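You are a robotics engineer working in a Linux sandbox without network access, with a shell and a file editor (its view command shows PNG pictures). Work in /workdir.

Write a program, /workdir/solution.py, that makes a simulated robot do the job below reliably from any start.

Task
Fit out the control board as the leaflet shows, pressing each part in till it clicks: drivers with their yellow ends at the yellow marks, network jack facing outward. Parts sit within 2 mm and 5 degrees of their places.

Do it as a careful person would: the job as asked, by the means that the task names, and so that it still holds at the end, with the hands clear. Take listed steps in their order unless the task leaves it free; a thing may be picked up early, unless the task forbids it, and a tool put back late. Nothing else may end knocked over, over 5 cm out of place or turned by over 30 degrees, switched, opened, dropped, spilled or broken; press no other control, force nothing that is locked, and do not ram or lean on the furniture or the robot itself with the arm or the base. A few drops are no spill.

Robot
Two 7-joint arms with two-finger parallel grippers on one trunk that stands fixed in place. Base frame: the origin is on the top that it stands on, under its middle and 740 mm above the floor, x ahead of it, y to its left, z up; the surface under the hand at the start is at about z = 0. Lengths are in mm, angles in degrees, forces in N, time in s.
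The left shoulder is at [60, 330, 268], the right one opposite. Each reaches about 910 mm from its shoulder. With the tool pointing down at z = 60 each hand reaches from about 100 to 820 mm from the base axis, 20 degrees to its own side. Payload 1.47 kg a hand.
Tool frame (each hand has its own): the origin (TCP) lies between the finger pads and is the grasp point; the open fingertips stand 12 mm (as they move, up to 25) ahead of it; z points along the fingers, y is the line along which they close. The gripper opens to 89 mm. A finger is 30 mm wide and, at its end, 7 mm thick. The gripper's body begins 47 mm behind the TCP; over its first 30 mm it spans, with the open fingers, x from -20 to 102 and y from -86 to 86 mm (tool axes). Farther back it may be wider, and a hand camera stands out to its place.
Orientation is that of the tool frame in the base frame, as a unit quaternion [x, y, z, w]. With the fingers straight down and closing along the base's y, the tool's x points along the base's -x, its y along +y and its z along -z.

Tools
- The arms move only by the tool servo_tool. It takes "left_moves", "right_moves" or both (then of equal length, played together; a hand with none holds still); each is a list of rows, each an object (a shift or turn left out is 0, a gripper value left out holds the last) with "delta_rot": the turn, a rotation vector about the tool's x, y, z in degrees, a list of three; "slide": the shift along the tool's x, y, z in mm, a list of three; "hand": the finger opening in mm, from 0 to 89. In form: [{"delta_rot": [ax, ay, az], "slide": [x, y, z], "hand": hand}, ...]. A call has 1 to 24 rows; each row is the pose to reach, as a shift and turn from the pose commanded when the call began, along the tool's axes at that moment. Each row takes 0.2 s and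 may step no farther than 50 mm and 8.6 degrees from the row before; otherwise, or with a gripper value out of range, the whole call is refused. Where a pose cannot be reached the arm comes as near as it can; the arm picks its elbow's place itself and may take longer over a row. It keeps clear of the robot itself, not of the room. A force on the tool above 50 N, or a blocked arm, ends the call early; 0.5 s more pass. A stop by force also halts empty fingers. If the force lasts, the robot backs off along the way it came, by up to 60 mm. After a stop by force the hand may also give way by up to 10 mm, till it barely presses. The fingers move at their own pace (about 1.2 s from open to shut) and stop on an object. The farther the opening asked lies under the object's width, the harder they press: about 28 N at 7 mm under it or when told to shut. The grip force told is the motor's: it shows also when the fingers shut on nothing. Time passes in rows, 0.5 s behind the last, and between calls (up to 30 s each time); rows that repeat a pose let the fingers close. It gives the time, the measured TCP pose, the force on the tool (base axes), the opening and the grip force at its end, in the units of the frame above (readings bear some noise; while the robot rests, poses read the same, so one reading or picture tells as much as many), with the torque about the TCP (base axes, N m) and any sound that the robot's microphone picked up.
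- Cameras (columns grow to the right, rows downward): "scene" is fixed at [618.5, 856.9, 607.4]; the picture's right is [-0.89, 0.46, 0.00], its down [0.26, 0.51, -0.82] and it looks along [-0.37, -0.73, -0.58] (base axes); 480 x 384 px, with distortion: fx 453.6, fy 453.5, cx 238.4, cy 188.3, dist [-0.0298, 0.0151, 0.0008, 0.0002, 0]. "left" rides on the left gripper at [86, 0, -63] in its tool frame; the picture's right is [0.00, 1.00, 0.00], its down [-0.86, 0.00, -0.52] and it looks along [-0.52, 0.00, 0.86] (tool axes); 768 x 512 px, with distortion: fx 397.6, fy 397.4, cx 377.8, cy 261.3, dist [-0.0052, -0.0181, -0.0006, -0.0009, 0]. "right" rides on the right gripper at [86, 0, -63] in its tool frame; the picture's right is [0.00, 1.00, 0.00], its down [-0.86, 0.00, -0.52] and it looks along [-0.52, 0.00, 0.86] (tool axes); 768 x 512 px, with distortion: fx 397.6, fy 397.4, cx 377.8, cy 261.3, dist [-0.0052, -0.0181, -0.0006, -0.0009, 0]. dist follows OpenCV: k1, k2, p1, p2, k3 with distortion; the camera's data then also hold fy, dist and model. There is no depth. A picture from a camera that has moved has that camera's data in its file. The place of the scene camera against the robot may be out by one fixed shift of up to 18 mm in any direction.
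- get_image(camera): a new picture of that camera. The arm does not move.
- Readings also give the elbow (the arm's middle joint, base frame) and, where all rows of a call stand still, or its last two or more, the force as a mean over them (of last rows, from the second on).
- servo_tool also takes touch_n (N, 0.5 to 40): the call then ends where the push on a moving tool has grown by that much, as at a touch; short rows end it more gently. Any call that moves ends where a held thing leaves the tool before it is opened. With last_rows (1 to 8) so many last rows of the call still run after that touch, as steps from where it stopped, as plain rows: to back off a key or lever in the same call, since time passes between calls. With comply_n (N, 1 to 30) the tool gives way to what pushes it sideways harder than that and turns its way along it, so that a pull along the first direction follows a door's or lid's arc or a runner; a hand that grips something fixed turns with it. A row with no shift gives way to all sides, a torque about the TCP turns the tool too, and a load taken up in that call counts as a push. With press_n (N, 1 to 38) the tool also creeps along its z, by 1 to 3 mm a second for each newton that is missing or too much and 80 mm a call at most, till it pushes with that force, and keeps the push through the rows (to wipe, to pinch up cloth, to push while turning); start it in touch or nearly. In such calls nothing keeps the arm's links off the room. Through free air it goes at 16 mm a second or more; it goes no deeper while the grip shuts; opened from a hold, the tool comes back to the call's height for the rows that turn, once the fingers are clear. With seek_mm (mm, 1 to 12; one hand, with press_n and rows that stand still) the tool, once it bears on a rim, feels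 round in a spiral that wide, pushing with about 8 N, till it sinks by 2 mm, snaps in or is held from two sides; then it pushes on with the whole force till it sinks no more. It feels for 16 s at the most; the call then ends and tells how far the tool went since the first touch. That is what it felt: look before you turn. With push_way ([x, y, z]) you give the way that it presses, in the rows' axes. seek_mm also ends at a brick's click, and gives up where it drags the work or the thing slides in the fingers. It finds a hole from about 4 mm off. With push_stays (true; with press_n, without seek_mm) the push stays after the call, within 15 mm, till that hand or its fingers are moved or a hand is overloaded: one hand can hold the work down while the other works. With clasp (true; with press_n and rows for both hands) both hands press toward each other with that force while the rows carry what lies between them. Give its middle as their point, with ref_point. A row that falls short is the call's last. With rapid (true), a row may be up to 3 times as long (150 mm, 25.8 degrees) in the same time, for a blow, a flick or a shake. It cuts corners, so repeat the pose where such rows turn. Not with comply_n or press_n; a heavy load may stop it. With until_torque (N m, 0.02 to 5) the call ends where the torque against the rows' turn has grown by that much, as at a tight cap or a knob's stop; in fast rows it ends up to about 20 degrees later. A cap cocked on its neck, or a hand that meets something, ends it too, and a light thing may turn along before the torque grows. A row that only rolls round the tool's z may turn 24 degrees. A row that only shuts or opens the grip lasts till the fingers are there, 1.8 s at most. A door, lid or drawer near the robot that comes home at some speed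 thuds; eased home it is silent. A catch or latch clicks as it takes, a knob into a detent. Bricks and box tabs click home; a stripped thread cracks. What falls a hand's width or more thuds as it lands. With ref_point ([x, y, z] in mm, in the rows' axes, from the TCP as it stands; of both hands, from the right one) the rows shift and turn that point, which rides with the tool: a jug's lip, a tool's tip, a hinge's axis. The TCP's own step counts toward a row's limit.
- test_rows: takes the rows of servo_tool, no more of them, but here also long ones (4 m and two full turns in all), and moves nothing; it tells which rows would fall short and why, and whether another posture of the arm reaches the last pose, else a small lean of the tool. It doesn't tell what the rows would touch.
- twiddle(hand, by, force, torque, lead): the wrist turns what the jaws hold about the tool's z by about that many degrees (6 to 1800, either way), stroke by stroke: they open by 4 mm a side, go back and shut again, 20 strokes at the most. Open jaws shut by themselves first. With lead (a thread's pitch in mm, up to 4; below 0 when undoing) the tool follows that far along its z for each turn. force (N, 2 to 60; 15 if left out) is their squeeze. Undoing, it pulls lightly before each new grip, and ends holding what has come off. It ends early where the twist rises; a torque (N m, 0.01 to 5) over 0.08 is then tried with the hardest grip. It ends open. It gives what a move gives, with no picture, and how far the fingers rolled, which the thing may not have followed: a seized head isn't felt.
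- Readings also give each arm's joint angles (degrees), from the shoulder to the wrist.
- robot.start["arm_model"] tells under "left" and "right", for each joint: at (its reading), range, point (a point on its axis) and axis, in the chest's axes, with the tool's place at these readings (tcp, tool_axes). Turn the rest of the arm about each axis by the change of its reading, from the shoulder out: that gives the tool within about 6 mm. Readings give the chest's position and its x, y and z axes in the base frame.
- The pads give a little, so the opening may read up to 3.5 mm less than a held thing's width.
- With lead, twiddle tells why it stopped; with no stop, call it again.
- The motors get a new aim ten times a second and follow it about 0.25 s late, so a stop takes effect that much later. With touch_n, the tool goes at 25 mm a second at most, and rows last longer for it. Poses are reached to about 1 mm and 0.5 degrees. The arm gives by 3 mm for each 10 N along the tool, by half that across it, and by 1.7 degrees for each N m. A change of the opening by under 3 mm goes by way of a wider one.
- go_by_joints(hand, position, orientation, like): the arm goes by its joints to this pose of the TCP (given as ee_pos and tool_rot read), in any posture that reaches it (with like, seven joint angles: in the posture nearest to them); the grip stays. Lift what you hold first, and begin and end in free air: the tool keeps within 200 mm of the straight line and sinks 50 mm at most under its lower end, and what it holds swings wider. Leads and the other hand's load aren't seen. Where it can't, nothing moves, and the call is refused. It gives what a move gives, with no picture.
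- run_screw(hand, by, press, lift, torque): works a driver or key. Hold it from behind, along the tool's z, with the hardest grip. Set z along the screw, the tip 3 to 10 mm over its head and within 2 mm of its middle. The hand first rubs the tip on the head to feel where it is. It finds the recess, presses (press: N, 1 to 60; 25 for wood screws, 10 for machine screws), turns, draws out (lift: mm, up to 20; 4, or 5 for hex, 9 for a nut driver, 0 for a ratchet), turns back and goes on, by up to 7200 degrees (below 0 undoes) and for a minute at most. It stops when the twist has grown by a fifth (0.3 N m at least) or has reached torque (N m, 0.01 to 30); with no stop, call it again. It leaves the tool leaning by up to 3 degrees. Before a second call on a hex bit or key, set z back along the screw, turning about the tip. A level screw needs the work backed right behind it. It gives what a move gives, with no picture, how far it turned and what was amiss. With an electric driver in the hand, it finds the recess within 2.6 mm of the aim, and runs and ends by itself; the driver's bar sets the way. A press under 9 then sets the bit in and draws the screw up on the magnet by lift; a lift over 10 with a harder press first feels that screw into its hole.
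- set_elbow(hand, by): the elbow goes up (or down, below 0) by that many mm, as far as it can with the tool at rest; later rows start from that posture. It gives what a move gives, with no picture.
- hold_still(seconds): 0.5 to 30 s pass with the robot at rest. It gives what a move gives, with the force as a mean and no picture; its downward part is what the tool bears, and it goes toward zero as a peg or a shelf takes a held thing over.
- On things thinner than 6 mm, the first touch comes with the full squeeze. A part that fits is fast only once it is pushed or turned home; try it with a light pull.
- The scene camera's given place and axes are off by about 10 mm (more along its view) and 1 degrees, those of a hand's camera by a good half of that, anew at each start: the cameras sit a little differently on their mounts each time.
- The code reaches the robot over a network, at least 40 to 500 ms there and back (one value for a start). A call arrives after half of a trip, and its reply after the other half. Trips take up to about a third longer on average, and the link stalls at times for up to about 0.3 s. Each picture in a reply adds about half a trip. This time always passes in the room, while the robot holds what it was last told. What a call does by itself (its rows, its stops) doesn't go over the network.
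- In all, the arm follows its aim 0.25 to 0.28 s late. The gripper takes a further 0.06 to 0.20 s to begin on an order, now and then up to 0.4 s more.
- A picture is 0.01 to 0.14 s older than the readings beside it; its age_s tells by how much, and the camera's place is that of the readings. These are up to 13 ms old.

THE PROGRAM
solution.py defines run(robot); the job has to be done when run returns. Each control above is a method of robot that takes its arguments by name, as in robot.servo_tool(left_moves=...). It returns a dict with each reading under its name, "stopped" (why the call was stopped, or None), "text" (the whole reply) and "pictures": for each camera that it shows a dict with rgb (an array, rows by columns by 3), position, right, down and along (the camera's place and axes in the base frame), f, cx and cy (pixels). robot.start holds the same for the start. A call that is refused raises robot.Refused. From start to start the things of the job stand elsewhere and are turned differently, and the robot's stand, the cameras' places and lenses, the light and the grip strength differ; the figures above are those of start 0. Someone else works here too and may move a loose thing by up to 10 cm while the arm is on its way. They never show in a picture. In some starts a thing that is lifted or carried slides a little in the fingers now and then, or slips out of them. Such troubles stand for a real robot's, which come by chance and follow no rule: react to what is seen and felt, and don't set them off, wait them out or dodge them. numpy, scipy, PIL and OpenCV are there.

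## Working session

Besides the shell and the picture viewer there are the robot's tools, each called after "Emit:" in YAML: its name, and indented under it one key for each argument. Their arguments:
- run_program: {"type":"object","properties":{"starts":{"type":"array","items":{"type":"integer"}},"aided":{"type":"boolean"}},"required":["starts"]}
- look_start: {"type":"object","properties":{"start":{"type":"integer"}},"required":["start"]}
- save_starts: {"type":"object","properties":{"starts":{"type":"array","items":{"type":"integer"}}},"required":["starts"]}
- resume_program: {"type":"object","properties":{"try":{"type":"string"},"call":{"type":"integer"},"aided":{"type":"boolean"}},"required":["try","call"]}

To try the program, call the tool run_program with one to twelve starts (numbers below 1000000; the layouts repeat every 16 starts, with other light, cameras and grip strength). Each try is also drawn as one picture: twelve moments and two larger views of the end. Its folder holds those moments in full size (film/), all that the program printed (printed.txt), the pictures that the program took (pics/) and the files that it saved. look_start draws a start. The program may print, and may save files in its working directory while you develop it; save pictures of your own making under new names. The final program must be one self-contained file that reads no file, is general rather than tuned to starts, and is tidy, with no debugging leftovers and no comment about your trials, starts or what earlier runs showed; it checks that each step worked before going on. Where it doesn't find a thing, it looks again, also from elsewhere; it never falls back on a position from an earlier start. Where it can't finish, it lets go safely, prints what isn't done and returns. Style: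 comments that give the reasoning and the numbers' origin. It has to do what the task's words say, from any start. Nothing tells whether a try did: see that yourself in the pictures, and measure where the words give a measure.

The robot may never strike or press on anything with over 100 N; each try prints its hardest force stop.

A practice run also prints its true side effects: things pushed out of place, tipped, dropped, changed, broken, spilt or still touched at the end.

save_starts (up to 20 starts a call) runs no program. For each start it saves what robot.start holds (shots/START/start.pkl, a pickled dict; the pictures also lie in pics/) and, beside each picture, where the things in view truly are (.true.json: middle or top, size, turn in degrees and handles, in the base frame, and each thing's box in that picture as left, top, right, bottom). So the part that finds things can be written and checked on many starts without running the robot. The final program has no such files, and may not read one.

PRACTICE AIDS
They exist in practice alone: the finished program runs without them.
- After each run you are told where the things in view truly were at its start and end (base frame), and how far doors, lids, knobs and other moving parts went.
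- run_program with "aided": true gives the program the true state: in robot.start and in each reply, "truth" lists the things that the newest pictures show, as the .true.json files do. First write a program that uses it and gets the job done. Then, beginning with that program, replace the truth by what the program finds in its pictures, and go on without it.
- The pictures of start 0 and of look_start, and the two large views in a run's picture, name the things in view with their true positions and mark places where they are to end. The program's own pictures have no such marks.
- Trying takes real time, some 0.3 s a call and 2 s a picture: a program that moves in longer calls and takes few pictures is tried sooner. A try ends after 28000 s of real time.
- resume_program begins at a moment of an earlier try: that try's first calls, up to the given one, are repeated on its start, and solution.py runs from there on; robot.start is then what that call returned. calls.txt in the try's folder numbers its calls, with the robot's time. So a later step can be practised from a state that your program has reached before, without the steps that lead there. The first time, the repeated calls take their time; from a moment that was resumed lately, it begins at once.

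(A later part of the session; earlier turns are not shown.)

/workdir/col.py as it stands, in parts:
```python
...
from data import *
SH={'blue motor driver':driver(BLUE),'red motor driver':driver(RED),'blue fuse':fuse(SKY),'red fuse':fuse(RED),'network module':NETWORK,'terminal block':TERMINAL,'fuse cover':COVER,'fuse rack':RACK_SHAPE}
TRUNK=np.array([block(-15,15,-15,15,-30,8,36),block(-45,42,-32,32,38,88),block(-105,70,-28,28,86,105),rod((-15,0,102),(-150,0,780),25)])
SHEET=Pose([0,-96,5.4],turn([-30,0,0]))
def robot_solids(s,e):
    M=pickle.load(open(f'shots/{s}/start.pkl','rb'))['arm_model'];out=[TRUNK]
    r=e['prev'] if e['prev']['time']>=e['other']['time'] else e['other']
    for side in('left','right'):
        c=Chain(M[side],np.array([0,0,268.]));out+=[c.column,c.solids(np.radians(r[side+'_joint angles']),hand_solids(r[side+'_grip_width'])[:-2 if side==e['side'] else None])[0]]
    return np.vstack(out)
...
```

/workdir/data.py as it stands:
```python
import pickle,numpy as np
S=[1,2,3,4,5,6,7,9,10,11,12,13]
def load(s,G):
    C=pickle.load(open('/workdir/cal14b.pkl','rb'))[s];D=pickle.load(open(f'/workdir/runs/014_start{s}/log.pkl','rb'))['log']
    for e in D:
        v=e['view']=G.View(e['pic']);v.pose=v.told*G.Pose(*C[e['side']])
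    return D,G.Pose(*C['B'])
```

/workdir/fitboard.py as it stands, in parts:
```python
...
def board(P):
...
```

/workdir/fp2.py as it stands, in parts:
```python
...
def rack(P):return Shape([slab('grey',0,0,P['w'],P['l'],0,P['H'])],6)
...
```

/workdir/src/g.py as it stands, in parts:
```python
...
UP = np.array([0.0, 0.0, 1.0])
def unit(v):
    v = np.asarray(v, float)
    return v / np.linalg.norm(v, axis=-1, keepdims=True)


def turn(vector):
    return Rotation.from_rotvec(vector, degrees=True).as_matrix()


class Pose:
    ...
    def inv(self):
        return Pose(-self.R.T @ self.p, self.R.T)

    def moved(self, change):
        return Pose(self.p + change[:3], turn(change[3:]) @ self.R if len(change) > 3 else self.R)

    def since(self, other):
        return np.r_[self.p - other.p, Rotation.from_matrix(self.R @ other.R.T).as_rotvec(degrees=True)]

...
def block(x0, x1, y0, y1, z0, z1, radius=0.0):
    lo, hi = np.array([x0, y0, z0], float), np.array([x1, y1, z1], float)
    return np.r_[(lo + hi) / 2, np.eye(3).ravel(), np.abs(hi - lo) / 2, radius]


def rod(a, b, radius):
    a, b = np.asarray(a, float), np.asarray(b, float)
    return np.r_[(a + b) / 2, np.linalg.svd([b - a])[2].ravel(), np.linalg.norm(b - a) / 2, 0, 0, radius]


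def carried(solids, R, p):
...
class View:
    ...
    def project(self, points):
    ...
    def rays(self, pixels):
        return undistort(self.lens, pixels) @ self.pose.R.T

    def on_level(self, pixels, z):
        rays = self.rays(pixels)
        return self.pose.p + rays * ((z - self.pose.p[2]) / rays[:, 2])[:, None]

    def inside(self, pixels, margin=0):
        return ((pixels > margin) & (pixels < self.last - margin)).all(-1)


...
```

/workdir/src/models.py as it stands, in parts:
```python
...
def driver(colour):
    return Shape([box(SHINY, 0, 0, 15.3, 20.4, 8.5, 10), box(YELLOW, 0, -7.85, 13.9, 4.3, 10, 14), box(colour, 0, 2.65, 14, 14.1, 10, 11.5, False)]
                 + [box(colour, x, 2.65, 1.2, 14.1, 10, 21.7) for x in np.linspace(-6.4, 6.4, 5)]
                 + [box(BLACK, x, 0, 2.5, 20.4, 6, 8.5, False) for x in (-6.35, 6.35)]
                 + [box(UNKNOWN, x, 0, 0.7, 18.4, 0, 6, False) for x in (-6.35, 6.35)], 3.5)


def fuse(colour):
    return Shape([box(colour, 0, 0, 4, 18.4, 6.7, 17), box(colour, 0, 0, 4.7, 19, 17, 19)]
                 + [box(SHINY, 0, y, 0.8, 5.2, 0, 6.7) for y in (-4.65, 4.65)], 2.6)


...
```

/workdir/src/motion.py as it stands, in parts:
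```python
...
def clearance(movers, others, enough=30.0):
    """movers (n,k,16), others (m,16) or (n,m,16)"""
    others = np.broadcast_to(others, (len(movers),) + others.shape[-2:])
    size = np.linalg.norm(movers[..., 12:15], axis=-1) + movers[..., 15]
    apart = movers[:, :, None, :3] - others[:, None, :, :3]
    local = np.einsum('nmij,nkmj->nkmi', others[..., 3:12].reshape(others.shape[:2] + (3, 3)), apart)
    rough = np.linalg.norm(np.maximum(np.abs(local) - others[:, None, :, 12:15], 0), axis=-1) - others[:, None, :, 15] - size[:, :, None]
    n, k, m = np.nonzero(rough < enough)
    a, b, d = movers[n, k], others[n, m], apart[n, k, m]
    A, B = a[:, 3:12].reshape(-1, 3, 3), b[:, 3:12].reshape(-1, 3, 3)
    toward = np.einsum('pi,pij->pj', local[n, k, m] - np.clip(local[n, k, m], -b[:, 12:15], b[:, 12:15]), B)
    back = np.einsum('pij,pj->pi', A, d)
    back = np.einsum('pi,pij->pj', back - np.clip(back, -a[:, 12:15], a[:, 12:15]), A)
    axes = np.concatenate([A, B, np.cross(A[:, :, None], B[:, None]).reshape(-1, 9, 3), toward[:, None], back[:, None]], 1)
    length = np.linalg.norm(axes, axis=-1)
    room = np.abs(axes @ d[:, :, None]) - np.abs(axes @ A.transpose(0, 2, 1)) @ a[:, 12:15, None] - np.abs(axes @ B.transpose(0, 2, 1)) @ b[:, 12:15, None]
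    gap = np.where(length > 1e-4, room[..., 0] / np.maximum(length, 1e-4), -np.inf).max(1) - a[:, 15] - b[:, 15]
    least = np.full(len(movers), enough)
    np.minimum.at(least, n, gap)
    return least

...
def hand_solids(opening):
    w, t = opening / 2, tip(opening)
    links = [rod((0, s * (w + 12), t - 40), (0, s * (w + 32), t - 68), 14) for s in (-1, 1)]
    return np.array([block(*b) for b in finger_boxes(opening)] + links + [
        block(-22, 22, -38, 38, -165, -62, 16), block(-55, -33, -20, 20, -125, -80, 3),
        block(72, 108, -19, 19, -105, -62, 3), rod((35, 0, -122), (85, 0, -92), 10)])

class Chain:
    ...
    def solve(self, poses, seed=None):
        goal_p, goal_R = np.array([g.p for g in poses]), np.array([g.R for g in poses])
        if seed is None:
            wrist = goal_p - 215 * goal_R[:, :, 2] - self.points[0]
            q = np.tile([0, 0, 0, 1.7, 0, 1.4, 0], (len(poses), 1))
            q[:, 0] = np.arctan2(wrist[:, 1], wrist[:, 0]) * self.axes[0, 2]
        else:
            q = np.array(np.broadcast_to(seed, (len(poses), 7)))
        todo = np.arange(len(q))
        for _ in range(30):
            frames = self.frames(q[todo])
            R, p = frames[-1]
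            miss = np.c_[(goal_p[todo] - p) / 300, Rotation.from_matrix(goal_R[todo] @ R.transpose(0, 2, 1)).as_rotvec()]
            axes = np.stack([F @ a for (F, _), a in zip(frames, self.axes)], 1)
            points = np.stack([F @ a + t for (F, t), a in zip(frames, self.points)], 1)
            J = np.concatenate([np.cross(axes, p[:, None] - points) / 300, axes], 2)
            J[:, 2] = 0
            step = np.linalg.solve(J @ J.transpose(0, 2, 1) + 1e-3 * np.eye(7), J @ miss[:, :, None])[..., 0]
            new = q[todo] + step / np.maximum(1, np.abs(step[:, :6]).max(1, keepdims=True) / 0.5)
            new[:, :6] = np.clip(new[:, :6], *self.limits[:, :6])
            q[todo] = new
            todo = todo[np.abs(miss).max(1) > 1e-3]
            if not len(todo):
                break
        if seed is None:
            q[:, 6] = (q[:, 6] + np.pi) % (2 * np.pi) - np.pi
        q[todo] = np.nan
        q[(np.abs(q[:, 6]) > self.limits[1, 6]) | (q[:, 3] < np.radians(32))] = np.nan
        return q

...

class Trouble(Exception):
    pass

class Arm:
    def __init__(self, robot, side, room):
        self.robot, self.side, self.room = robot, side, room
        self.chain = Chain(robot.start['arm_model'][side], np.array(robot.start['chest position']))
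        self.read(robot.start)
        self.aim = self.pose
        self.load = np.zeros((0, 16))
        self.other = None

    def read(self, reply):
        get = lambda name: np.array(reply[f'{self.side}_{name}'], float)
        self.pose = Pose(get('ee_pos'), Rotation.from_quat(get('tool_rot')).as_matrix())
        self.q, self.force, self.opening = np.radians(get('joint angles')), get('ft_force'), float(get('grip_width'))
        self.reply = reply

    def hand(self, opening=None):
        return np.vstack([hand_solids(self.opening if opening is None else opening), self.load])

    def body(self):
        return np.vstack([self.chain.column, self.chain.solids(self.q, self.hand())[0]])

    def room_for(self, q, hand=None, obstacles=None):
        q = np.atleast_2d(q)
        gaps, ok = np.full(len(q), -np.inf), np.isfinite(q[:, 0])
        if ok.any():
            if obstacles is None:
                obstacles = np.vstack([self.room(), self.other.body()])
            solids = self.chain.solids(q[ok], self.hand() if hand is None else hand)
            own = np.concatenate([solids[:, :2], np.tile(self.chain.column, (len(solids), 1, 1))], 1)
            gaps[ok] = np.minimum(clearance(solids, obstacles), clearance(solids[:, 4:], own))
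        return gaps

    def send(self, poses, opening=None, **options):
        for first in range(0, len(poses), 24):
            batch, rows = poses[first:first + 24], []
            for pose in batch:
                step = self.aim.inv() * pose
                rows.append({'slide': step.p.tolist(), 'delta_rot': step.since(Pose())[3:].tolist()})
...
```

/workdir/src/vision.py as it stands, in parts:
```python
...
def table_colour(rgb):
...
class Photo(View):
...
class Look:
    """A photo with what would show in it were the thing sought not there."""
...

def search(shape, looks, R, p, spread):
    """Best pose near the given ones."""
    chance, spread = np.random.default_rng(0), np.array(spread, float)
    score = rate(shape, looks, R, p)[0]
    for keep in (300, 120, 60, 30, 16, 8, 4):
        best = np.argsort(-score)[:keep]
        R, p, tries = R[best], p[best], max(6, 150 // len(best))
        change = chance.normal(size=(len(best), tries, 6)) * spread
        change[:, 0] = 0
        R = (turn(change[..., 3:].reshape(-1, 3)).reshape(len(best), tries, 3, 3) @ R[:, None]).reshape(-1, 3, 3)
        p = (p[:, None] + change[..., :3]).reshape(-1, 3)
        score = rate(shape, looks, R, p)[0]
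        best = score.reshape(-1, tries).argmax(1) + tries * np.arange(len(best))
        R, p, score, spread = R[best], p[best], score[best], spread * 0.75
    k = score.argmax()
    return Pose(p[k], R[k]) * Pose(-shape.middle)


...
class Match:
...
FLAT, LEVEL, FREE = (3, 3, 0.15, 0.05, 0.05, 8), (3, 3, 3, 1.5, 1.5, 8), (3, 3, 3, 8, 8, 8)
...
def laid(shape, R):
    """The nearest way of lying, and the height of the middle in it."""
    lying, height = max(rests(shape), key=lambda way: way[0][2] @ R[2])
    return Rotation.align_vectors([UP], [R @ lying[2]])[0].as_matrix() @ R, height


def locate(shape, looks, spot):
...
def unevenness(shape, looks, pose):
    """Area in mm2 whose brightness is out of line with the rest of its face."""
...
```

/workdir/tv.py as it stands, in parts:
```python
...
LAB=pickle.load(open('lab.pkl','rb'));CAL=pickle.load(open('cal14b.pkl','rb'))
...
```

```bash
cd /workdir && python3 - <<'E'
s=open('src/vision.py').read()
s=s.replace('def search(shape, looks, R, p, spread):','def search(shape, looks, R, p, spread, axes=np.eye(3)):')
s=s.replace("        change = chance.normal(size=(len(best), tries, 6)) * spread\n        change[:, 0] = 0\n        R = (turn(change[..., 3:].reshape(-1, 3))","        change = (chance.normal(size=(len(best), tries, 2, 3)) * spread.reshape(2, 3)) @ axes.T\n        change[:, 0] = 0\n        R = (turn(change[:, :, 1].reshape(-1, 3))")
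s=s.replace("p = (p[:, None] + change[..., :3])","p = (p[:, None] + change[:, :, 0])")
open('src/vision.py','w').write(s)
s=open('src/motion.py').read()
s=s[:s.index('class Trouble')]
s=s.replace("q[(np.abs(q[:, 6]) > self.limits[1, 6]) | (q[:, 3] < np.radians(32))] = np.nan","q[(np.abs(q[:, 6]) > self.limits[1, 6]) | (q[:, 3] < np.radians(32)) | (np.abs(q[:, 4]) > np.radians(110))] = np.nan")
s=s.replace('''    """movers (n,k,16), others (m,16) or (n,m,16)"""
''','''    """movers (n,k,16), others (m,16) or (n,m,16)"""
    if len(movers) > 150 and others.ndim == 2:
        return np.concatenate([clearance(movers[k:k + 150], others, enough) for k in range(0, len(movers), 150)])
''')
s+='''
class Trouble(Exception):
    pass


class Arm:
    def __init__(self, robot, side, scene):
        self.robot, self.side, self.scene = robot, side, scene
        self.chain = Chain(robot.start['arm_model'][side], np.array(robot.start['chest position']))
        self.read(robot.start)
        self.aim, self.mount = self.pose, Pose()
        self.camera = self.pose.inv() * View(robot.start['pictures'][side]).told
        self.other = self.parking = self.load = self.grasp = None

    def read(self, reply):
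        get = lambda name: np.array(reply[f'{self.side}_{name}'], float)
        self.pose = Pose(get('ee_pos'), Rotation.from_quat(get('tool_rot')).as_matrix())
        self.q, self.force, self.opening = np.radians(get('joint angles')), get('ft_force'), float(get('grip_width'))
        self.reply = reply

    def hand(self):
        solids = hand_solids(self.opening)
        if self.load is None:
            return solids
        held = self.grasp.inv()
        return np.vstack([solids, carried(self.load.shape.bulk, held.R, held.p)])

    def body(self, q=None, hand=None):
        return np.vstack([self.chain.column, self.chain.solids(self.q if q is None else q, self.hand() if hand is None else hand)[0]])

    def surroundings(self, without=()):
        """What is in the way once the other arm is parked."""
        return np.vstack([self.scene.obstacles(without), self.other.body(self.other.parking, hand_solids(60))])

    def room_for(self, q, obstacles, hand=None):
        q = np.atleast_2d(q)
        gaps, ok = np.full(len(q), -np.inf), np.isfinite(q[:, 0])
        if ok.any():
            solids = self.chain.solids(q[ok], self.hand() if hand is None else hand)
            own = np.concatenate([solids[:, :2], np.tile(self.chain.column, (len(solids), 1, 1))], 1)
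            gaps[ok] = np.minimum(clearance(solids, obstacles), clearance(solids[:, 4:], own))
        return gaps

    def send(self, poses, opening=None, **options):
        for first in range(0, len(poses), 24):
            batch, rows = poses[first:first + 24], []
            for pose in batch:
                step = self.aim.inv() * pose
                rows.append({'slide': step.p.tolist(), 'delta_rot': step.since(Pose())[3:].tolist()})
                if opening is not None:
                    rows[-1]['hand'] = float(np.clip(opening, 0, 89))
            self.read(self.robot.servo_tool(**{f'{self.side}_moves': rows}, **options))
            self.aim = self.pose if self.reply['stopped'] else batch[-1]
            if self.reply['stopped']:
                return False
        return True

    def slide(self, goal, step=30.0, **options):
        """Straight to the goal; False if something stopped the hand."""
        change = goal.since(self.aim)
        n = int(max(1, np.ceil(np.linalg.norm(change[:3]) / step), np.ceil(np.linalg.norm(change[3:]) / 8)))
        return self.send([self.aim.moved(change * k / n) for k in range(1, n + 1)], **options)

    def check(self, goal):
        if self.reply['stopped'] or np.linalg.norm(self.pose.p - goal.p) > 5:
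            self.aim = self.pose
            raise Trouble(f"the {self.side} hand did not arrive: {self.reply['stopped'] or 'out of reach'}")

    def line(self, goal, **options):
        self.slide(goal, **options)
        self.check(goal)

    def settle(self, goal, within=0.3, **options):
        self.line(goal, **options)
        for _ in range(5):
            miss = self.pose.since(goal)
            if np.linalg.norm(miss[:3]) < within and np.linalg.norm(miss[3:]) < 0.4:
                break
            self.aim = self.aim.moved(0.65 * miss)
            self.send([goal, goal])
            self.check(goal)

    def grip(self, opening):
        self.send([self.aim] * 2, opening)

    def between(self, a, b):
        poses = self.chain.poses(np.linspace(a, b, 9))
        steps = np.array([v.since(u) for u, v in zip(poses, poses[1:])])
        n = 8 * max(np.linalg.norm(steps[:, :3], axis=1).max() / 12, np.linalg.norm(steps[:, 3:], axis=1).max() / 5)
        return np.linspace(a, b, int(n) + 2)

    def route(self, goal):
        obstacles = np.vstack([self.scene.obstacles(), self.other.body()])
        need = np.clip(self.room_for([self.q, goal], obstacles).min() - 1.0, 0.0, 8.0)
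        free = lambda a, b: self.room_for(self.between(a, b), obstacles).min() > need
        if free(self.q, goal):
            return [goal]
        nodes = [self.q, goal]
        for q in (self.q, goal):
            pose = self.chain.poses(q)[0]
            inward = unit((self.chain.points[0] - pose.p) * [1, 1, 0])
            shifts = [inward * back + UP * up for up, back in ((40, 0), (120, 0), (240, 0), (120, 100), (240, 150))]
            nodes += list(self.chain.solve([pose.moved(shift) for shift in shifts + [-70 * pose.R[:, 2], -150 * pose.R[:, 2]]], q))
        for base, roll in product((self.q[0], goal[0], (self.q[0] + goal[0]) / 2), (self.q[6], goal[6])):
            for shoulder, elbow in ((-30, 115), (-10, 80), (-45, 95)):
                nodes.append(np.r_[base, np.radians([shoulder, 0, elbow, 0, 180 - elbow - shoulder]), roll])
        nodes = np.array(nodes)
        nodes = nodes[(self.room_for(nodes, obstacles) > need) | (np.arange(len(nodes)) < 2)]
        cost = np.linalg.norm((nodes[:, None] - nodes) * [1, 1, 1, 1, 0.5, 0.5, 0.3], axis=2) + 0.2
        checked = set()
        while True:
            total, before = dijkstra(cost, indices=0, return_predecessors=True)
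            if np.isinf(total[1]):
                raise Trouble(f'the {self.side} arm finds no clear way')
            way = [1]
            while way[0]:
                way.insert(0, before[way[0]])
            for leg in zip(way, way[1:]):
                if leg not in checked and not free(*nodes[list(leg)]):
                    cost[leg] = cost[leg[::-1]] = np.inf
                    break
                checked.add(leg)
            else:
                return list(nodes[way[1:]])

    def travel(self, goal):
        for corner in self.route(goal):
            pose = self.chain.poses(corner)[0]
            try:
                self.read(self.robot.go_by_joints(hand=self.side, position=pose.p.tolist(), like=np.degrees(corner).tolist(),
                                                  orientation=Rotation.from_matrix(pose.R).as_quat().tolist()))
                self.aim = pose
            except self.robot.Refused as refusal:
                log('refused', refusal, pose)
                self.send(self.chain.poses(self.between(self.q, corner)[1:]))
            self.check(pose)

    def park(self):
        if np.abs(self.q - self.parking).max() > 0.15:
            self.travel(self.parking)
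'''
open('src/motion.py','w').write(s)
open('src/g.py','a').write('''

def log(*a):
    if log.on:print('%6.1f'%log.time(),*a)
log.on=True;log.time=lambda:0
''')
E
cat > src/scene.py <<'E'
from vision import *
from motion import *


class Kind:
    def __init__(self, name, shape, colour, either_way=False, twin=None, inner=None):
        self.name, self.shape, self.colour, self.inner = name, shape, colour, inner or shape
        self.turns = [Pose(), Pose(R=turn([0, 0, 180]))] if either_way else [Pose()]
        self.twin = twin and Pose(shape.middle, turn(twin)) * Pose(-shape.middle)


BLUE_DRIVER, RED_DRIVER = Kind('blue driver', driver(BLUE), BLUE), Kind('red driver', driver(RED), RED)
BLUE_FUSE, RED_FUSE = Kind('blue fuse', fuse(SKY), SKY, True), Kind('red fuse', fuse(RED), RED, True)
NETWORK_MODULE = Kind('network module', NETWORK, NAVY)
FUSE_COVER = Kind('fuse cover', COVER, SMOKE, True, (180, 0, 0), HOLLOW_COVER)
TERMINAL_BLOCK = Kind('terminal block', TERMINAL, GREEN, False, (0, 0, 180))
STEPS = [(BLUE_DRIVER, (-57, 24, 2.4)), (BLUE_DRIVER, (-27, 24, 2.4)), (BLUE_DRIVER, (3, 24, 2.4)), (RED_DRIVER, (33, 24, 2.4)),
         (NETWORK_MODULE, (-8, -26, 2.4)), (BLUE_FUSE, (-48, -28, 2.9)), (RED_FUSE, (-68, -28, 2.9)), (FUSE_COVER, (-58, -28, 0)),
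         (TERMINAL_BLOCK, (34, -34, 1.4)), (TERMINAL_BLOCK, (64, -34, 1.4))]
SOCKET_TOP, PCB_TOP = 9.0, 15.6
FAMILIES = {(RED,): (RED_DRIVER, RED_FUSE), (BLUE, NAVY, SKY): (BLUE_DRIVER, NETWORK_MODULE, BLUE_FUSE),
            (GREEN,): (TERMINAL_BLOCK,), (SMOKE, SHINY): (FUSE_COVER, NETWORK_MODULE)}
TRUNK = np.array([block(-15, 15, -15, 15, -30, 8, 36), block(-45, 42, -32, 32, 38, 88), block(-105, 70, -28, 28, 86, 105),
                  rod((-15, 0, 102), (-150, 0, 780), 25)])


def placed(solids, pose):
    return carried(solids, pose.R, pose.p)


class Thing:
    def __init__(self, kind, pose):
        self.kind, self.shape, self.pose, self.seated = kind, kind.shape, pose, False

    @property
    def middle(self):
        return self.pose(self.shape.middle)


class Hint:
    """A patch of colour that nothing known explains."""

    def __init__(self, middle, family, fits, area, distance):
        self.middle, self.family, self.fits, self.area, self.distance = middle, family, fits, area, distance


class Scene:
    def __init__(self):
        self.board = self.sheet = self.rack = None
        self.things, self.hints, self.dismissed = [], [], []

    def loose(self):
        return [thing for thing in self.things if not thing.seated]

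    def furniture(self):
        """(solids, material) of the bench and the leaflet"""
        if self.board is None:
            return [(block(-2000, 2000, -2000, 2000, -100, 0), TABLE)]
        bench = Pose(self.board.p * [1, 1, 0], self.board.R)
        items = [(placed(block(-560, 900, -370, 400, -100, 0), bench), TABLE), (placed(block(-900, 900, 400, 500, 0, 1500), bench), UNKNOWN)]
        if self.sheet:
            items += [(placed(SHEET.solids, self.sheet), PAPER), (placed(EASEL, self.sheet * LEANING.inv()), UNKNOWN)]
        return items

    def shapes(self, without):
        return [(shape, pose, None) for shape, pose in ((BOARD, self.board), (RACK_SHAPE, self.rack)) if pose and shape not in without] + [
            (thing.shape, thing.pose, thing) for thing in self.things if thing not in without]

    def look(self, photo, without=()):
        items = [(np.reshape(solids, (-1, 16)), material, None) for solids, material in self.furniture()]
        items += [(placed(shape.solids, pose), shape.material, thing) for shape, pose, thing in self.shapes(without)]
        look = Look(photo, np.vstack([item[0] for item in items]), np.concatenate([np.broadcast_to(m, len(s)) for s, m, _ in items]))
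        look.owners = [thing for solids, _, thing in items for _ in solids]
        return look

    def obstacles(self, without=(), fine=False):
        solids = [solids for solids, _ in self.furniture()] + [TRUNK]
        if self.sheet is None:
            solids.append(block(-2000, 2000, -2000, 2000, 0, 275))
        solids += [placed(shape.solids if fine else shape.bulk, pose) for shape, pose, _ in self.shapes(without)]
        for x, y, z in (hint.middle for hint in self.hints):
            solids.append(block(x - 12, x + 12, y - 12, y + 12, 0, z + 12, 8))
        return np.vstack(solids)

    def on_board(self, point, margin=0):
        return (np.abs(self.board.inv()(point)[:2]) < BOARD.hi[1, :2] + margin).all()

    def spot_hints(self, look):
        photo, found = look.photo, []
        known = np.array([owner is not None for owner in look.owners] + [False] * (len(photo.robot) + 1))[look.which]
        shrunk = lambda mask, size: cv2.erode(mask.view(np.uint8), np.ones((size, size))) > 0
        open_view = shrunk(~known & (look.material != UNKNOWN) & (look.material != PAPER), 7)
        for family in FAMILIES:
            fits = [photo.fits(material) for material in family]
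            new = (np.max(fits, 0) > look.fit + 0.45) & open_view
            if SMOKE in family:
                new &= shrunk(look.material == TABLE, 9)
            new = cv2.morphologyEx(new.view(np.uint8), cv2.MORPH_OPEN, np.ones((2, 2)))
            count, labels = cv2.connectedComponents(cv2.dilate(new, np.ones((5, 5))))
            ys, xs = np.nonzero(new)
            for label in range(1, count):
                y, x = ys[labels[ys, xs] == label], xs[labels[ys, xs] == label]
                depth = np.median(look.depth[y, x])
                area = len(y) * (depth / photo.lens[0]) ** 2
                if (150 if SMOKE in family else 25) < area < 3500:
                    ray = photo.rays([x.mean(), y.mean()])[0]
                    middle = photo.pose.p + ray * (depth - 8 / max(-ray[2], 0.5))
                    u, v, _ = self.board.inv()(middle)
                    if abs(u) < 540 and abs(v) < 340 and middle[0] > -90:
                        found.append(Hint(middle, family, {m: fit[y, x].mean() for m, fit in zip(family, fits)}, area, depth))
        return found

    def shows(self, look, point, radius=10):
        """Whether nothing hides the place."""
        points = point + radius * np.array([[0, 0, 0], [1, 0, 0], [-1, 0, 0], [0, 1, 0], [0, -1, 0]])
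        pixels = look.photo.project(points)
        if not look.photo.inside(pixels, 10).all():
            return False
        x, y = pixels.astype(int).T
        return (look.depth[y, x] > np.linalg.norm(points - look.photo.pose.p, axis=1) - 25).all()

    def update(self, photo):
        """Forget what is gone and note what is new."""
        look = self.look(photo)
        for thing in self.loose():
            pixels = np.array([owner is thing for owner in look.owners] + [False] * (len(photo.robot) + 1))[look.which]
            if self.shows(look, thing.middle) and pixels.sum() > 60 and look.fit[pixels].mean() < 0.25:
                log('gone', thing.kind.name, thing.middle, look.fit[pixels].mean())
                self.things.remove(thing)
                return self.update(photo)
        near = lambda a, b, mm: np.linalg.norm((a - b)[:2]) < mm
        distance = lambda hint: np.linalg.norm(hint.middle - photo.pose.p)
        self.hints = [hint for hint in self.hints if not (self.shows(look, hint.middle) and distance(hint) < max(hint.distance, 260))]
        found = self.spot_hints(look)
        for hint in found:
            if not any(near(hint.middle, old.middle, 14) and old.family == hint.family for old in self.hints):
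                self.hints.append(hint)
        self.hints = [hint for hint in self.hints if not any(near(hint.middle, thing.middle, 0.8 * thing.shape.radius) for thing in self.things)]
        return found

    def identify(self, photos, spot, kinds):
        looks = [self.look(photo) for photo in photos]
        kind, match = max(((kind, locate(kind.shape, looks, spot)) for kind in kinds), key=lambda pair: pair[1].score * (1 + pair[1].support))
        log('identify', spot, kind.name, match)
        if match.score < 0.45 * match.area or match.support < 0.4 or match.area < 100:
            return None
        thing = Thing(kind, right_way_round(kind, looks, match.pose, LEVEL))
        self.things.append(thing)
        self.hints = [hint for hint in self.hints if np.linalg.norm((hint.middle - thing.middle)[:2]) > 0.8 * kind.shape.radius]
        return thing

    def find_board(self, photo):
        looks = [self.look(photo, [BOARD])]
        green = cv2.blur(np.float32(photo.fits(PCB) - photo.fits(UNKNOWN) > 0.5), (61, 61))
        y, x = np.unravel_index(green.argmax(), green.shape)
        R = turn(np.arange(0, 360, 0.5)[:, None] * UP)
        p = photo.on_level([x, y], PCB_TOP) + BOARD.middle + np.random.default_rng(0).normal(size=(len(R), 3)) * [25, 25, 0]
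        pose = search(BOARD, looks, R, p, (20, 20, 3, 0, 0, 8))
        options = [self.place_board(looks, pose * Pose(R=turn([0, 0, yaw]))) for yaw in (0, 180)]
        match = max(options, key=lambda match: match.support)
        log('board', options)
        if match.support > 0.5 and match.area > 12000:
            self.board = Pose([*match.pose.p[:2], PCB_TOP], laid(BOARD, match.pose.R)[0])

    def place_board(self, looks, pose):
        pose = search(BOARD, looks, pose.R[None], pose(BOARD.middle)[None], (5, 5, 5, 0.5, 0.5, 1))
        return Match(BOARD, looks, pose, (10, 10, 10, 2, 2, 2), (6, 4, 3, 2, 1.5))

    def find_fixture(self, shape, photos, standing, yaws):
        looks, chance = [self.look(photo, [shape]) for photo in photos], np.random.default_rng(0)
        R = turn(chance.uniform(*yaws, 2500)[:, None] * UP) @ self.board.R @ standing.R
        p = self.board(chance.uniform((-400, -250, 0), (400, 380, 0), (len(R), 3)))
        p[:, 2] = standing(shape.middle)[2]
        pose = search(shape, looks, R, p, (20, 20, 0, 0, 0, 8))
        pose = search(shape, looks, pose.R @ np.array([np.eye(3), turn([0, 0, 90 * (shape is RACK_SHAPE)])]), np.tile(pose(shape.middle), (2, 1)), (4, 4, 0, 0, 0, 2))
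        match = Match(shape, looks, pose, (5, 5, 0.1, 0.05, 0.05, 3), (6, 4, 3, 2))
        log('fixture', match)
        return match.pose if match.score > 0.4 * match.area > 1500 else None

    def find_fixtures(self, photos):
        self.sheet = None
        self.sheet = self.find_fixture(SHEET, photos, LEANING, (-35, 35))
        self.rack = self.find_fixture(RACK_SHAPE, photos, Pose(), (0, 90))

    def calibrate(self, arms, photos):
        """photos: (arm, photo)"""
        measured = []
        for arm, photo in photos:
            match = self.place_board([self.look(photo, [BOARD])], self.board)
            if match.support > 0.5 and match.area > 12000:
                spread = 4 * np.linalg.inv(match.information) + np.diag(np.square([0.15, 0.15, 0.2, 0.04, 0.04, 0.04]))
                measured.append((arm, photo.told, photo.pose.inv() * match.pose, np.linalg.inv(spread)))
        sigma = np.array([8, 8, 8, 1, 1, 1] * 2 + [50, 50, 0.01, 0.001, 0.001, 10])
        for round_ in range(5):
            H, g, misses = np.diag(sigma ** -2), np.zeros(18), []
            g[:12] = -np.concatenate([arm.mount.since(Pose()) for arm in arms]) / sigma[:12] ** 2
            for arm, told, in_camera, weight in measured:
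                k, camera = 6 * arms.index(arm), told * arm.mount
                seen = camera * in_camera
                miss, J = seen.since(self.board), np.c_[np.zeros((6, 12)), -np.eye(6)]
                J[:3, k:k + 3] = J[3:, k + 3:k + 6] = camera.R
                J[:3, k + 3:k + 6] = np.radians(np.cross(camera.R.T, seen.p - camera.p).T)
                weight = weight / (1 + (round_ > 1) * (miss @ weight @ miss) / 20)
                H, g = H + J.T @ weight @ J, g - J.T @ weight @ miss
                misses.append(miss)
            step = np.linalg.solve(H, g)
            for k, arm in enumerate(arms):
                arm.mount = arm.mount * Pose().moved(step[6 * k:6 * k + 6])
            self.board = self.board.moved(step[12:])
        for arm, photo in photos:
            photo.pose = photo.told * arm.mount
        log('calibrated', len(measured), len(photos), self.board, [arm.mount.since(Pose()) for arm in arms], np.std(misses, 0))
        return [sum(arm is who for who, *_ in measured) for arm in arms]


def right_way_round(kind, looks, pose, slack):
    if not kind.twin:
        return pose
    options = [Match(kind.shape, looks, option, np.array(slack) / 10) for option in (pose, pose * kind.twin)]
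    merit = [match.score - 2 * unevenness(kind.inner, looks, match.pose) for match in options]
    log('twin', merit)
    return options[np.argmax(merit)].pose
E
cat > ts.py <<'E'
from tv import *
from scene import *
import g
class A:
    def __init__(s,side):s.side=side;s.mount=Pose()
for s in eval(sys.argv[1]):
    D=pickle.load(open(f'/workdir/runs/014_start{s}/log.pkl','rb'))['log'];arms=[A('left'),A('right')];AR={a.side:a for a in arms}
    ph=lambda e:Photo(e['pic'],AR[e['side']].mount,table_colour(e['pic']['rgb']),robot_solids(s,e))
    sc=Scene();t=time.time();print('== start',s)
    P=[(AR[e['side']],ph(e)) for e in D if e['tag'] in('survey','board')];tags=[e['tag'] for e in D if e['tag'] in('survey','board')]
    sc.find_board(P[2][1]);sv=[p for (a,p),k in zip(P,tags) if k=='survey']
    sc.calibrate(arms,P);sc.find_fixtures(sv)
    for n,p,R,ids,q in LAB[s]:
        if 'leaflet' in n:print('  leaflet err',(sc.sheet*LEANING.inv()).since(Pose(p,R)))
        if 'rack' in n:print('  rack err',sc.rack and sc.rack.since(Pose(p,R)))
    for a,p in P:sc.update(p)
    T=[(n,Pose(p,R)(SH[n].middle)) for n,p,R,ids,q in LAB[s] if n in SH and 'rack' not in n]
    print('  missed',[(n,c.round()) for n,c in T if not any(np.linalg.norm((h.middle-c)[:2])<14 for h in sc.hints)],'false',[(h.middle.round(),h.family,round(h.area)) for h in sc.hints if not any(np.linalg.norm((h.middle-c)[:2])<14 for n,c in T)],'t %.1f'%(time.time()-t))
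E
python3 ts.py "[1,3,4,5]" > o1.txt 2>&1 & python3 ts.py "[7,10,11,13]" > o2.txt 2>&1; wait; cat o1.txt o2.txt | cut -c1-330
```

```text
== start 1
   0.0 board [[358.6 219.6  27.3] [-134.5    0.1    0.8] score 21013 area 21067 support 0.80, [358.6 219.6  27. ] [45.6 -0.1 -0.5] score 16059 area 21906 support 0.59]
   0.0 calibrated 11 11 [353.7 219.4  15.6] [-135.    0.    0.] [array([-1.86,  5.94,  0.72, -0.26, -0.2 ,  0.16]), array([-2.15, -3.1 ,  9.33,  0.54, -0.22,  0.62])] [0.16 0.22 0.44 0.27 0.16 0.06]
   0.0 fixture [503.6  68.4   5.4] [-135.2    0.   -29.6] score 61009 area 82226 support 1.00
   0.0 fixture [194.1  89.2   0. ] [-135.1    0.    -0. ] score 31687 area 32415 support 0.85
  rack err [-0.09  0.44  0.03  0.    0.   -0.06]
  leaflet err [-0.76 -0.66  0.01  0.   -0.   -0.18]
  missed [('red motor driver', array([507., 330.,  11.]))] false [(array([522., 327.,   8.]), (15,), 649), (array([302., -68.,   7.]), (9, 6), 951), (array([348., 322.,   8.]), (9, 6), 922), (array([462., 100.,   8.]), (9, 6), 681), (array([274., -68.,   8.]), (9, 6), 414)] t 4.5
== start 3
   0.0 board [[348.5 216.1  19.6] [-135.1   -0.4    0.1] score 21166 area 21089 support 0.90, [348.5 216.2  19.7] [44.9  0.5 -0.1] score 16042 area 21938 support 0.62]
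   0.0 calibrated 11 11 [353.4 219.8  15.6] [-134.9    0.    -0. ] [array([-4.33,  3.44,  4.99, -0.51, -0.79,  0.1 ]), array([1.64, 0.79, 4.43, 0.14, 0.52, 0.08])] [0.15 0.37 0.33 0.16 0.16 0.04]
   0.0 fixture [493.2  41.    5.4] [-134.9   -0.   -29.6] score 66912 area 85537 support 0.94
   0.0 fixture [194.3  89.    0. ] [-134.9    0.    -0. ] score 31673 area 31622 support 0.92
  rack err [ 0.16  0.39  0.03  0.    0.   -0.02]
  leaflet err [ 0.16  0.22  0.   -0.    0.    0.1 ]
  missed [('blue motor driver', array([454., 416.,  11.])), ('red motor driver', array([561., 288.,  11.]))] false [(array([586., 744.,   8.]), (9, 6), 714), (array([548., 785.,   8.]), (9, 6), 169), (array([576., 289.,   8.]), (15,), 644), (array([456., 432.,   8.]), (13, 12, 14), 663)] t 4.2
== start 4
   0.0 board [[353.8 222.2  18.1] [-134.9    0.1   -0.3] score 20942 area 21068 support 0.95, [354.  222.5  17.9] [45.   0.4  0. ] score 16150 area 21941 support 0.68]
   0.0 calibrated 11 11 [353.2 219.8  15.6] [-135.1    0.     0. ] [array([-2.37, -3.71, -6.65,  0.02,  0.22, -0.31]), array([-0.63, -1.8 ,  2.36, -0.2 , -0.21,  0.15])] [0.24 0.28 0.55 0.11 0.14 0.04]
   0.0 fixture [489.5  72.7   5.4] [-133.9   -0.   -29.6] score 68416 area 94880 support 0.96
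   0.0 fixture [239.3  76.9   0. ] [-127.6    0.    -0. ] score 33839 area 34854 support 0.90
  rack err [-0.4   0.33  0.02 -0.    0.01  0.11]
  leaflet err [-0.29  0.19  0.   -0.    0.    0.14]
  missed [] false [(array([-80.,  65.,   8.]), (9, 6), 154), (array([-36.,  67.,   8.]), (9, 6), 412), (array([437., 259.,  16.]), (11,), 54), (array([284., 190.,  23.]), (11,), 28)] t 4.4
== start 5
   0.0 board [[284.5 143.7  12.8] [-135.2   -0.2    0.1] score 20055 area 22247 support 0.87, [284.5 143.7  12.8] [44.8  0.1 -0.2] score 14780 area 21787 support 0.62]
   0.0 calibrated 11 11 [282.7 148.5  15.6] [-135.   -0.    0.] [array([-2.01,  4.09,  0.67,  0.7 ,  0.49, -0.21]), array([ 1.43, -3.62, -3.96, -0.05,  0.04, -0.15])] [0.24 0.35 0.59 0.21 0.15 0.05]
   0.0 fixture [438.    4.4   5.4] [-135.5    0.   -29.6] score 68831 area 84709 support 0.95
   0.0 fixture [123.5  17.6   0. ] [-135.    0.   -0.] score 25208 area 25202 support 0.84
  rack err [ 0.24 -0.2   0.    0.    0.    0.  ]
  leaflet err [-0.71 -0.05 -0.    0.    0.   -0.52]
  missed [] false [(array([ -20., -310.,    8.]), (13, 12, 14), 219), (array([ 227., -152.,    8.]), (13, 12, 14), 227), (array([ 313., -284.,    7.]), (13, 12, 14), 25), (array([ 291., -182.,    8.]), (13, 12, 14), 36), (array([ 282., -164.,    8.]), (13, 12, 14), 42), (array([ 195., -232.,   10.]), (13, 12, 14), 225), (array([
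== start 7
   0.0 board [[282.  153.6  14.1] [-134.5   -0.4    0.4] score 20724 area 22340 support 0.78, [281.9 153.6  14. ] [45.5  0.4 -0.5] score 14956 area 21874 support 0.54]
   0.0 calibrated 11 11 [282.5 148.7  15.6] [-135.   -0.    0.] [array([-5.25, -4.31,  3.01, -0.15,  0.09, -0.75]), array([-2.16,  3.21,  0.15, -0.21, -0.12,  0.6 ])] [0.18 0.18 0.34 0.23 0.14 0.07]
   0.0 fixture [455.3  34.7   5.4] [-138.     0.   -29.6] score 63919 area 94386 support 1.00
   0.0 fixture [123.2  18.5   0. ] [-135.1   -0.    -0. ] score 22755 area 24738 support 0.83
  rack err [-0.1   0.69  0.01 -0.01  0.   -0.2 ]
  leaflet err [-0.56  0.31 -0.01  0.   -0.   -0.04]
  missed [('fuse cover', array([ 188., -102.,   13.]))] false [(array([ 188., -233.,    7.]), (13, 12, 14), 423), (array([ 258., -227.,    9.]), (13, 12, 14), 1269), (array([ 278., -166.,    9.]), (13, 12, 14), 62), (array([ 243., -299.,    9.]), (13, 12, 14), 45), (array([ 337., -230.,    9.]), (13, 12, 14), 157), (array([ 241.
== start 10
   0.0 board [[353.5 224.7  28.7] [-135.8   -0.    -0.1] score 22050 area 21052 support 0.95, [353.7 224.8  28.7] [44.2  0.4  0. ] score 16870 area 21910 support 0.69]
   0.0 calibrated 11 11 [353.5 220.2  15.6] [-135.    0.    0.] [array([ 5.14, -5.87, -9.59, -0.18, -0.1 ,  0.04]), array([-4.04, -1.6 , 13.43, -0.01,  0.12, -0.6 ])] [0.38 0.38 0.52 0.16 0.16 0.09]
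   0.0 fixture [453.   31.5   5.4] [-139.4    0.   -29.6] score 67786 area 91350 support 0.93
   0.0 fixture [194.1  89.8   0. ] [-134.9    0.    -0. ] score 32363 area 33042 support 0.84
  rack err [-0.2   0.41  0.06  0.   -0.    0.08]
  leaflet err [-0.58  0.58  0.    0.   -0.   -0.43]
  missed [] false [(array([ 194., -230.,    8.]), (13, 12, 14), 35), (array([654., 232.,   7.]), (13, 12, 14), 872), (array([299., 211.,  24.]), (11,), 27), (array([356., 325.,   8.]), (9, 6), 1049), (array([118., 244.,   8.]), (11,), 239)] t 4.2
== start 11
   0.0 board [[280.  151.4  20.8] [-134.7   -0.1   -0.2] score 21572 area 22267 support 0.89, [280.1 151.4  20.5] [45.2  0.3 -0.1] score 15874 area 21821 support 0.57]
   0.0 calibrated 11 11 [283.  148.9  15.6] [-134.9   -0.     0. ] [array([ 8.91, -0.18, -4.55, -0.27, -0.61,  0.42]), array([ 3.43, -0.71,  7.43, -0.36, -0.37,  0.2 ])] [0.31 0.24 0.35 0.18 0.14 0.08]
   0.0 fixture [440.9  97.8   5.4] [-133.8    0.   -29.6] score 80830 area 121401 support 0.92
   0.0 fixture [124.2  18.4   0. ] [-134.9    0.    -0. ] score 24838 area 24999 support 0.89
  rack err [0.19 0.26 0.02 0.   0.01 0.03]
  leaflet err [ 0.23  0.34  0.01  0.   -0.    0.22]
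  missed [] false [(array([240., 144.,  24.]), (11,), 28)] t 4.1
== start 13
   0.0 board [[291.2 152.7  11.9] [-134.5   -0.3    0.2] score 21524 area 22214 support 0.93, [291.2 152.7  11.5] [45.4  0.5 -0.4] score 15772 area 21742 support 0.63]
   0.0 calibrated 11 11 [282.5 148.5  15.6] [-135.   -0.    0.] [array([-1.93,  3.33, -1.52,  0.12, -0.06, -0.63]), array([-8.12,  0.46, -3.78,  0.17, -0.15,  0.58])] [0.17 0.29 0.42 0.14 0.15 0.06]
   0.0 fixture [469.7  38.6   5.4] [-136.5    0.   -29.6] score 66713 area 85537 support 1.00
   0.0 fixture [123.2  17.6   0. ] [-135.   -0.   -0.] score 25044 area 24869 support 0.91
  rack err [-0.31  0.03  0.01  0.    0.    0.07]
  leaflet err [-0.25 -0.11 -0.01  0.   -0.   -0.53]
  missed [] false [(array([  95., -166.,    6.]), (11,), 614)] t 4.1
```

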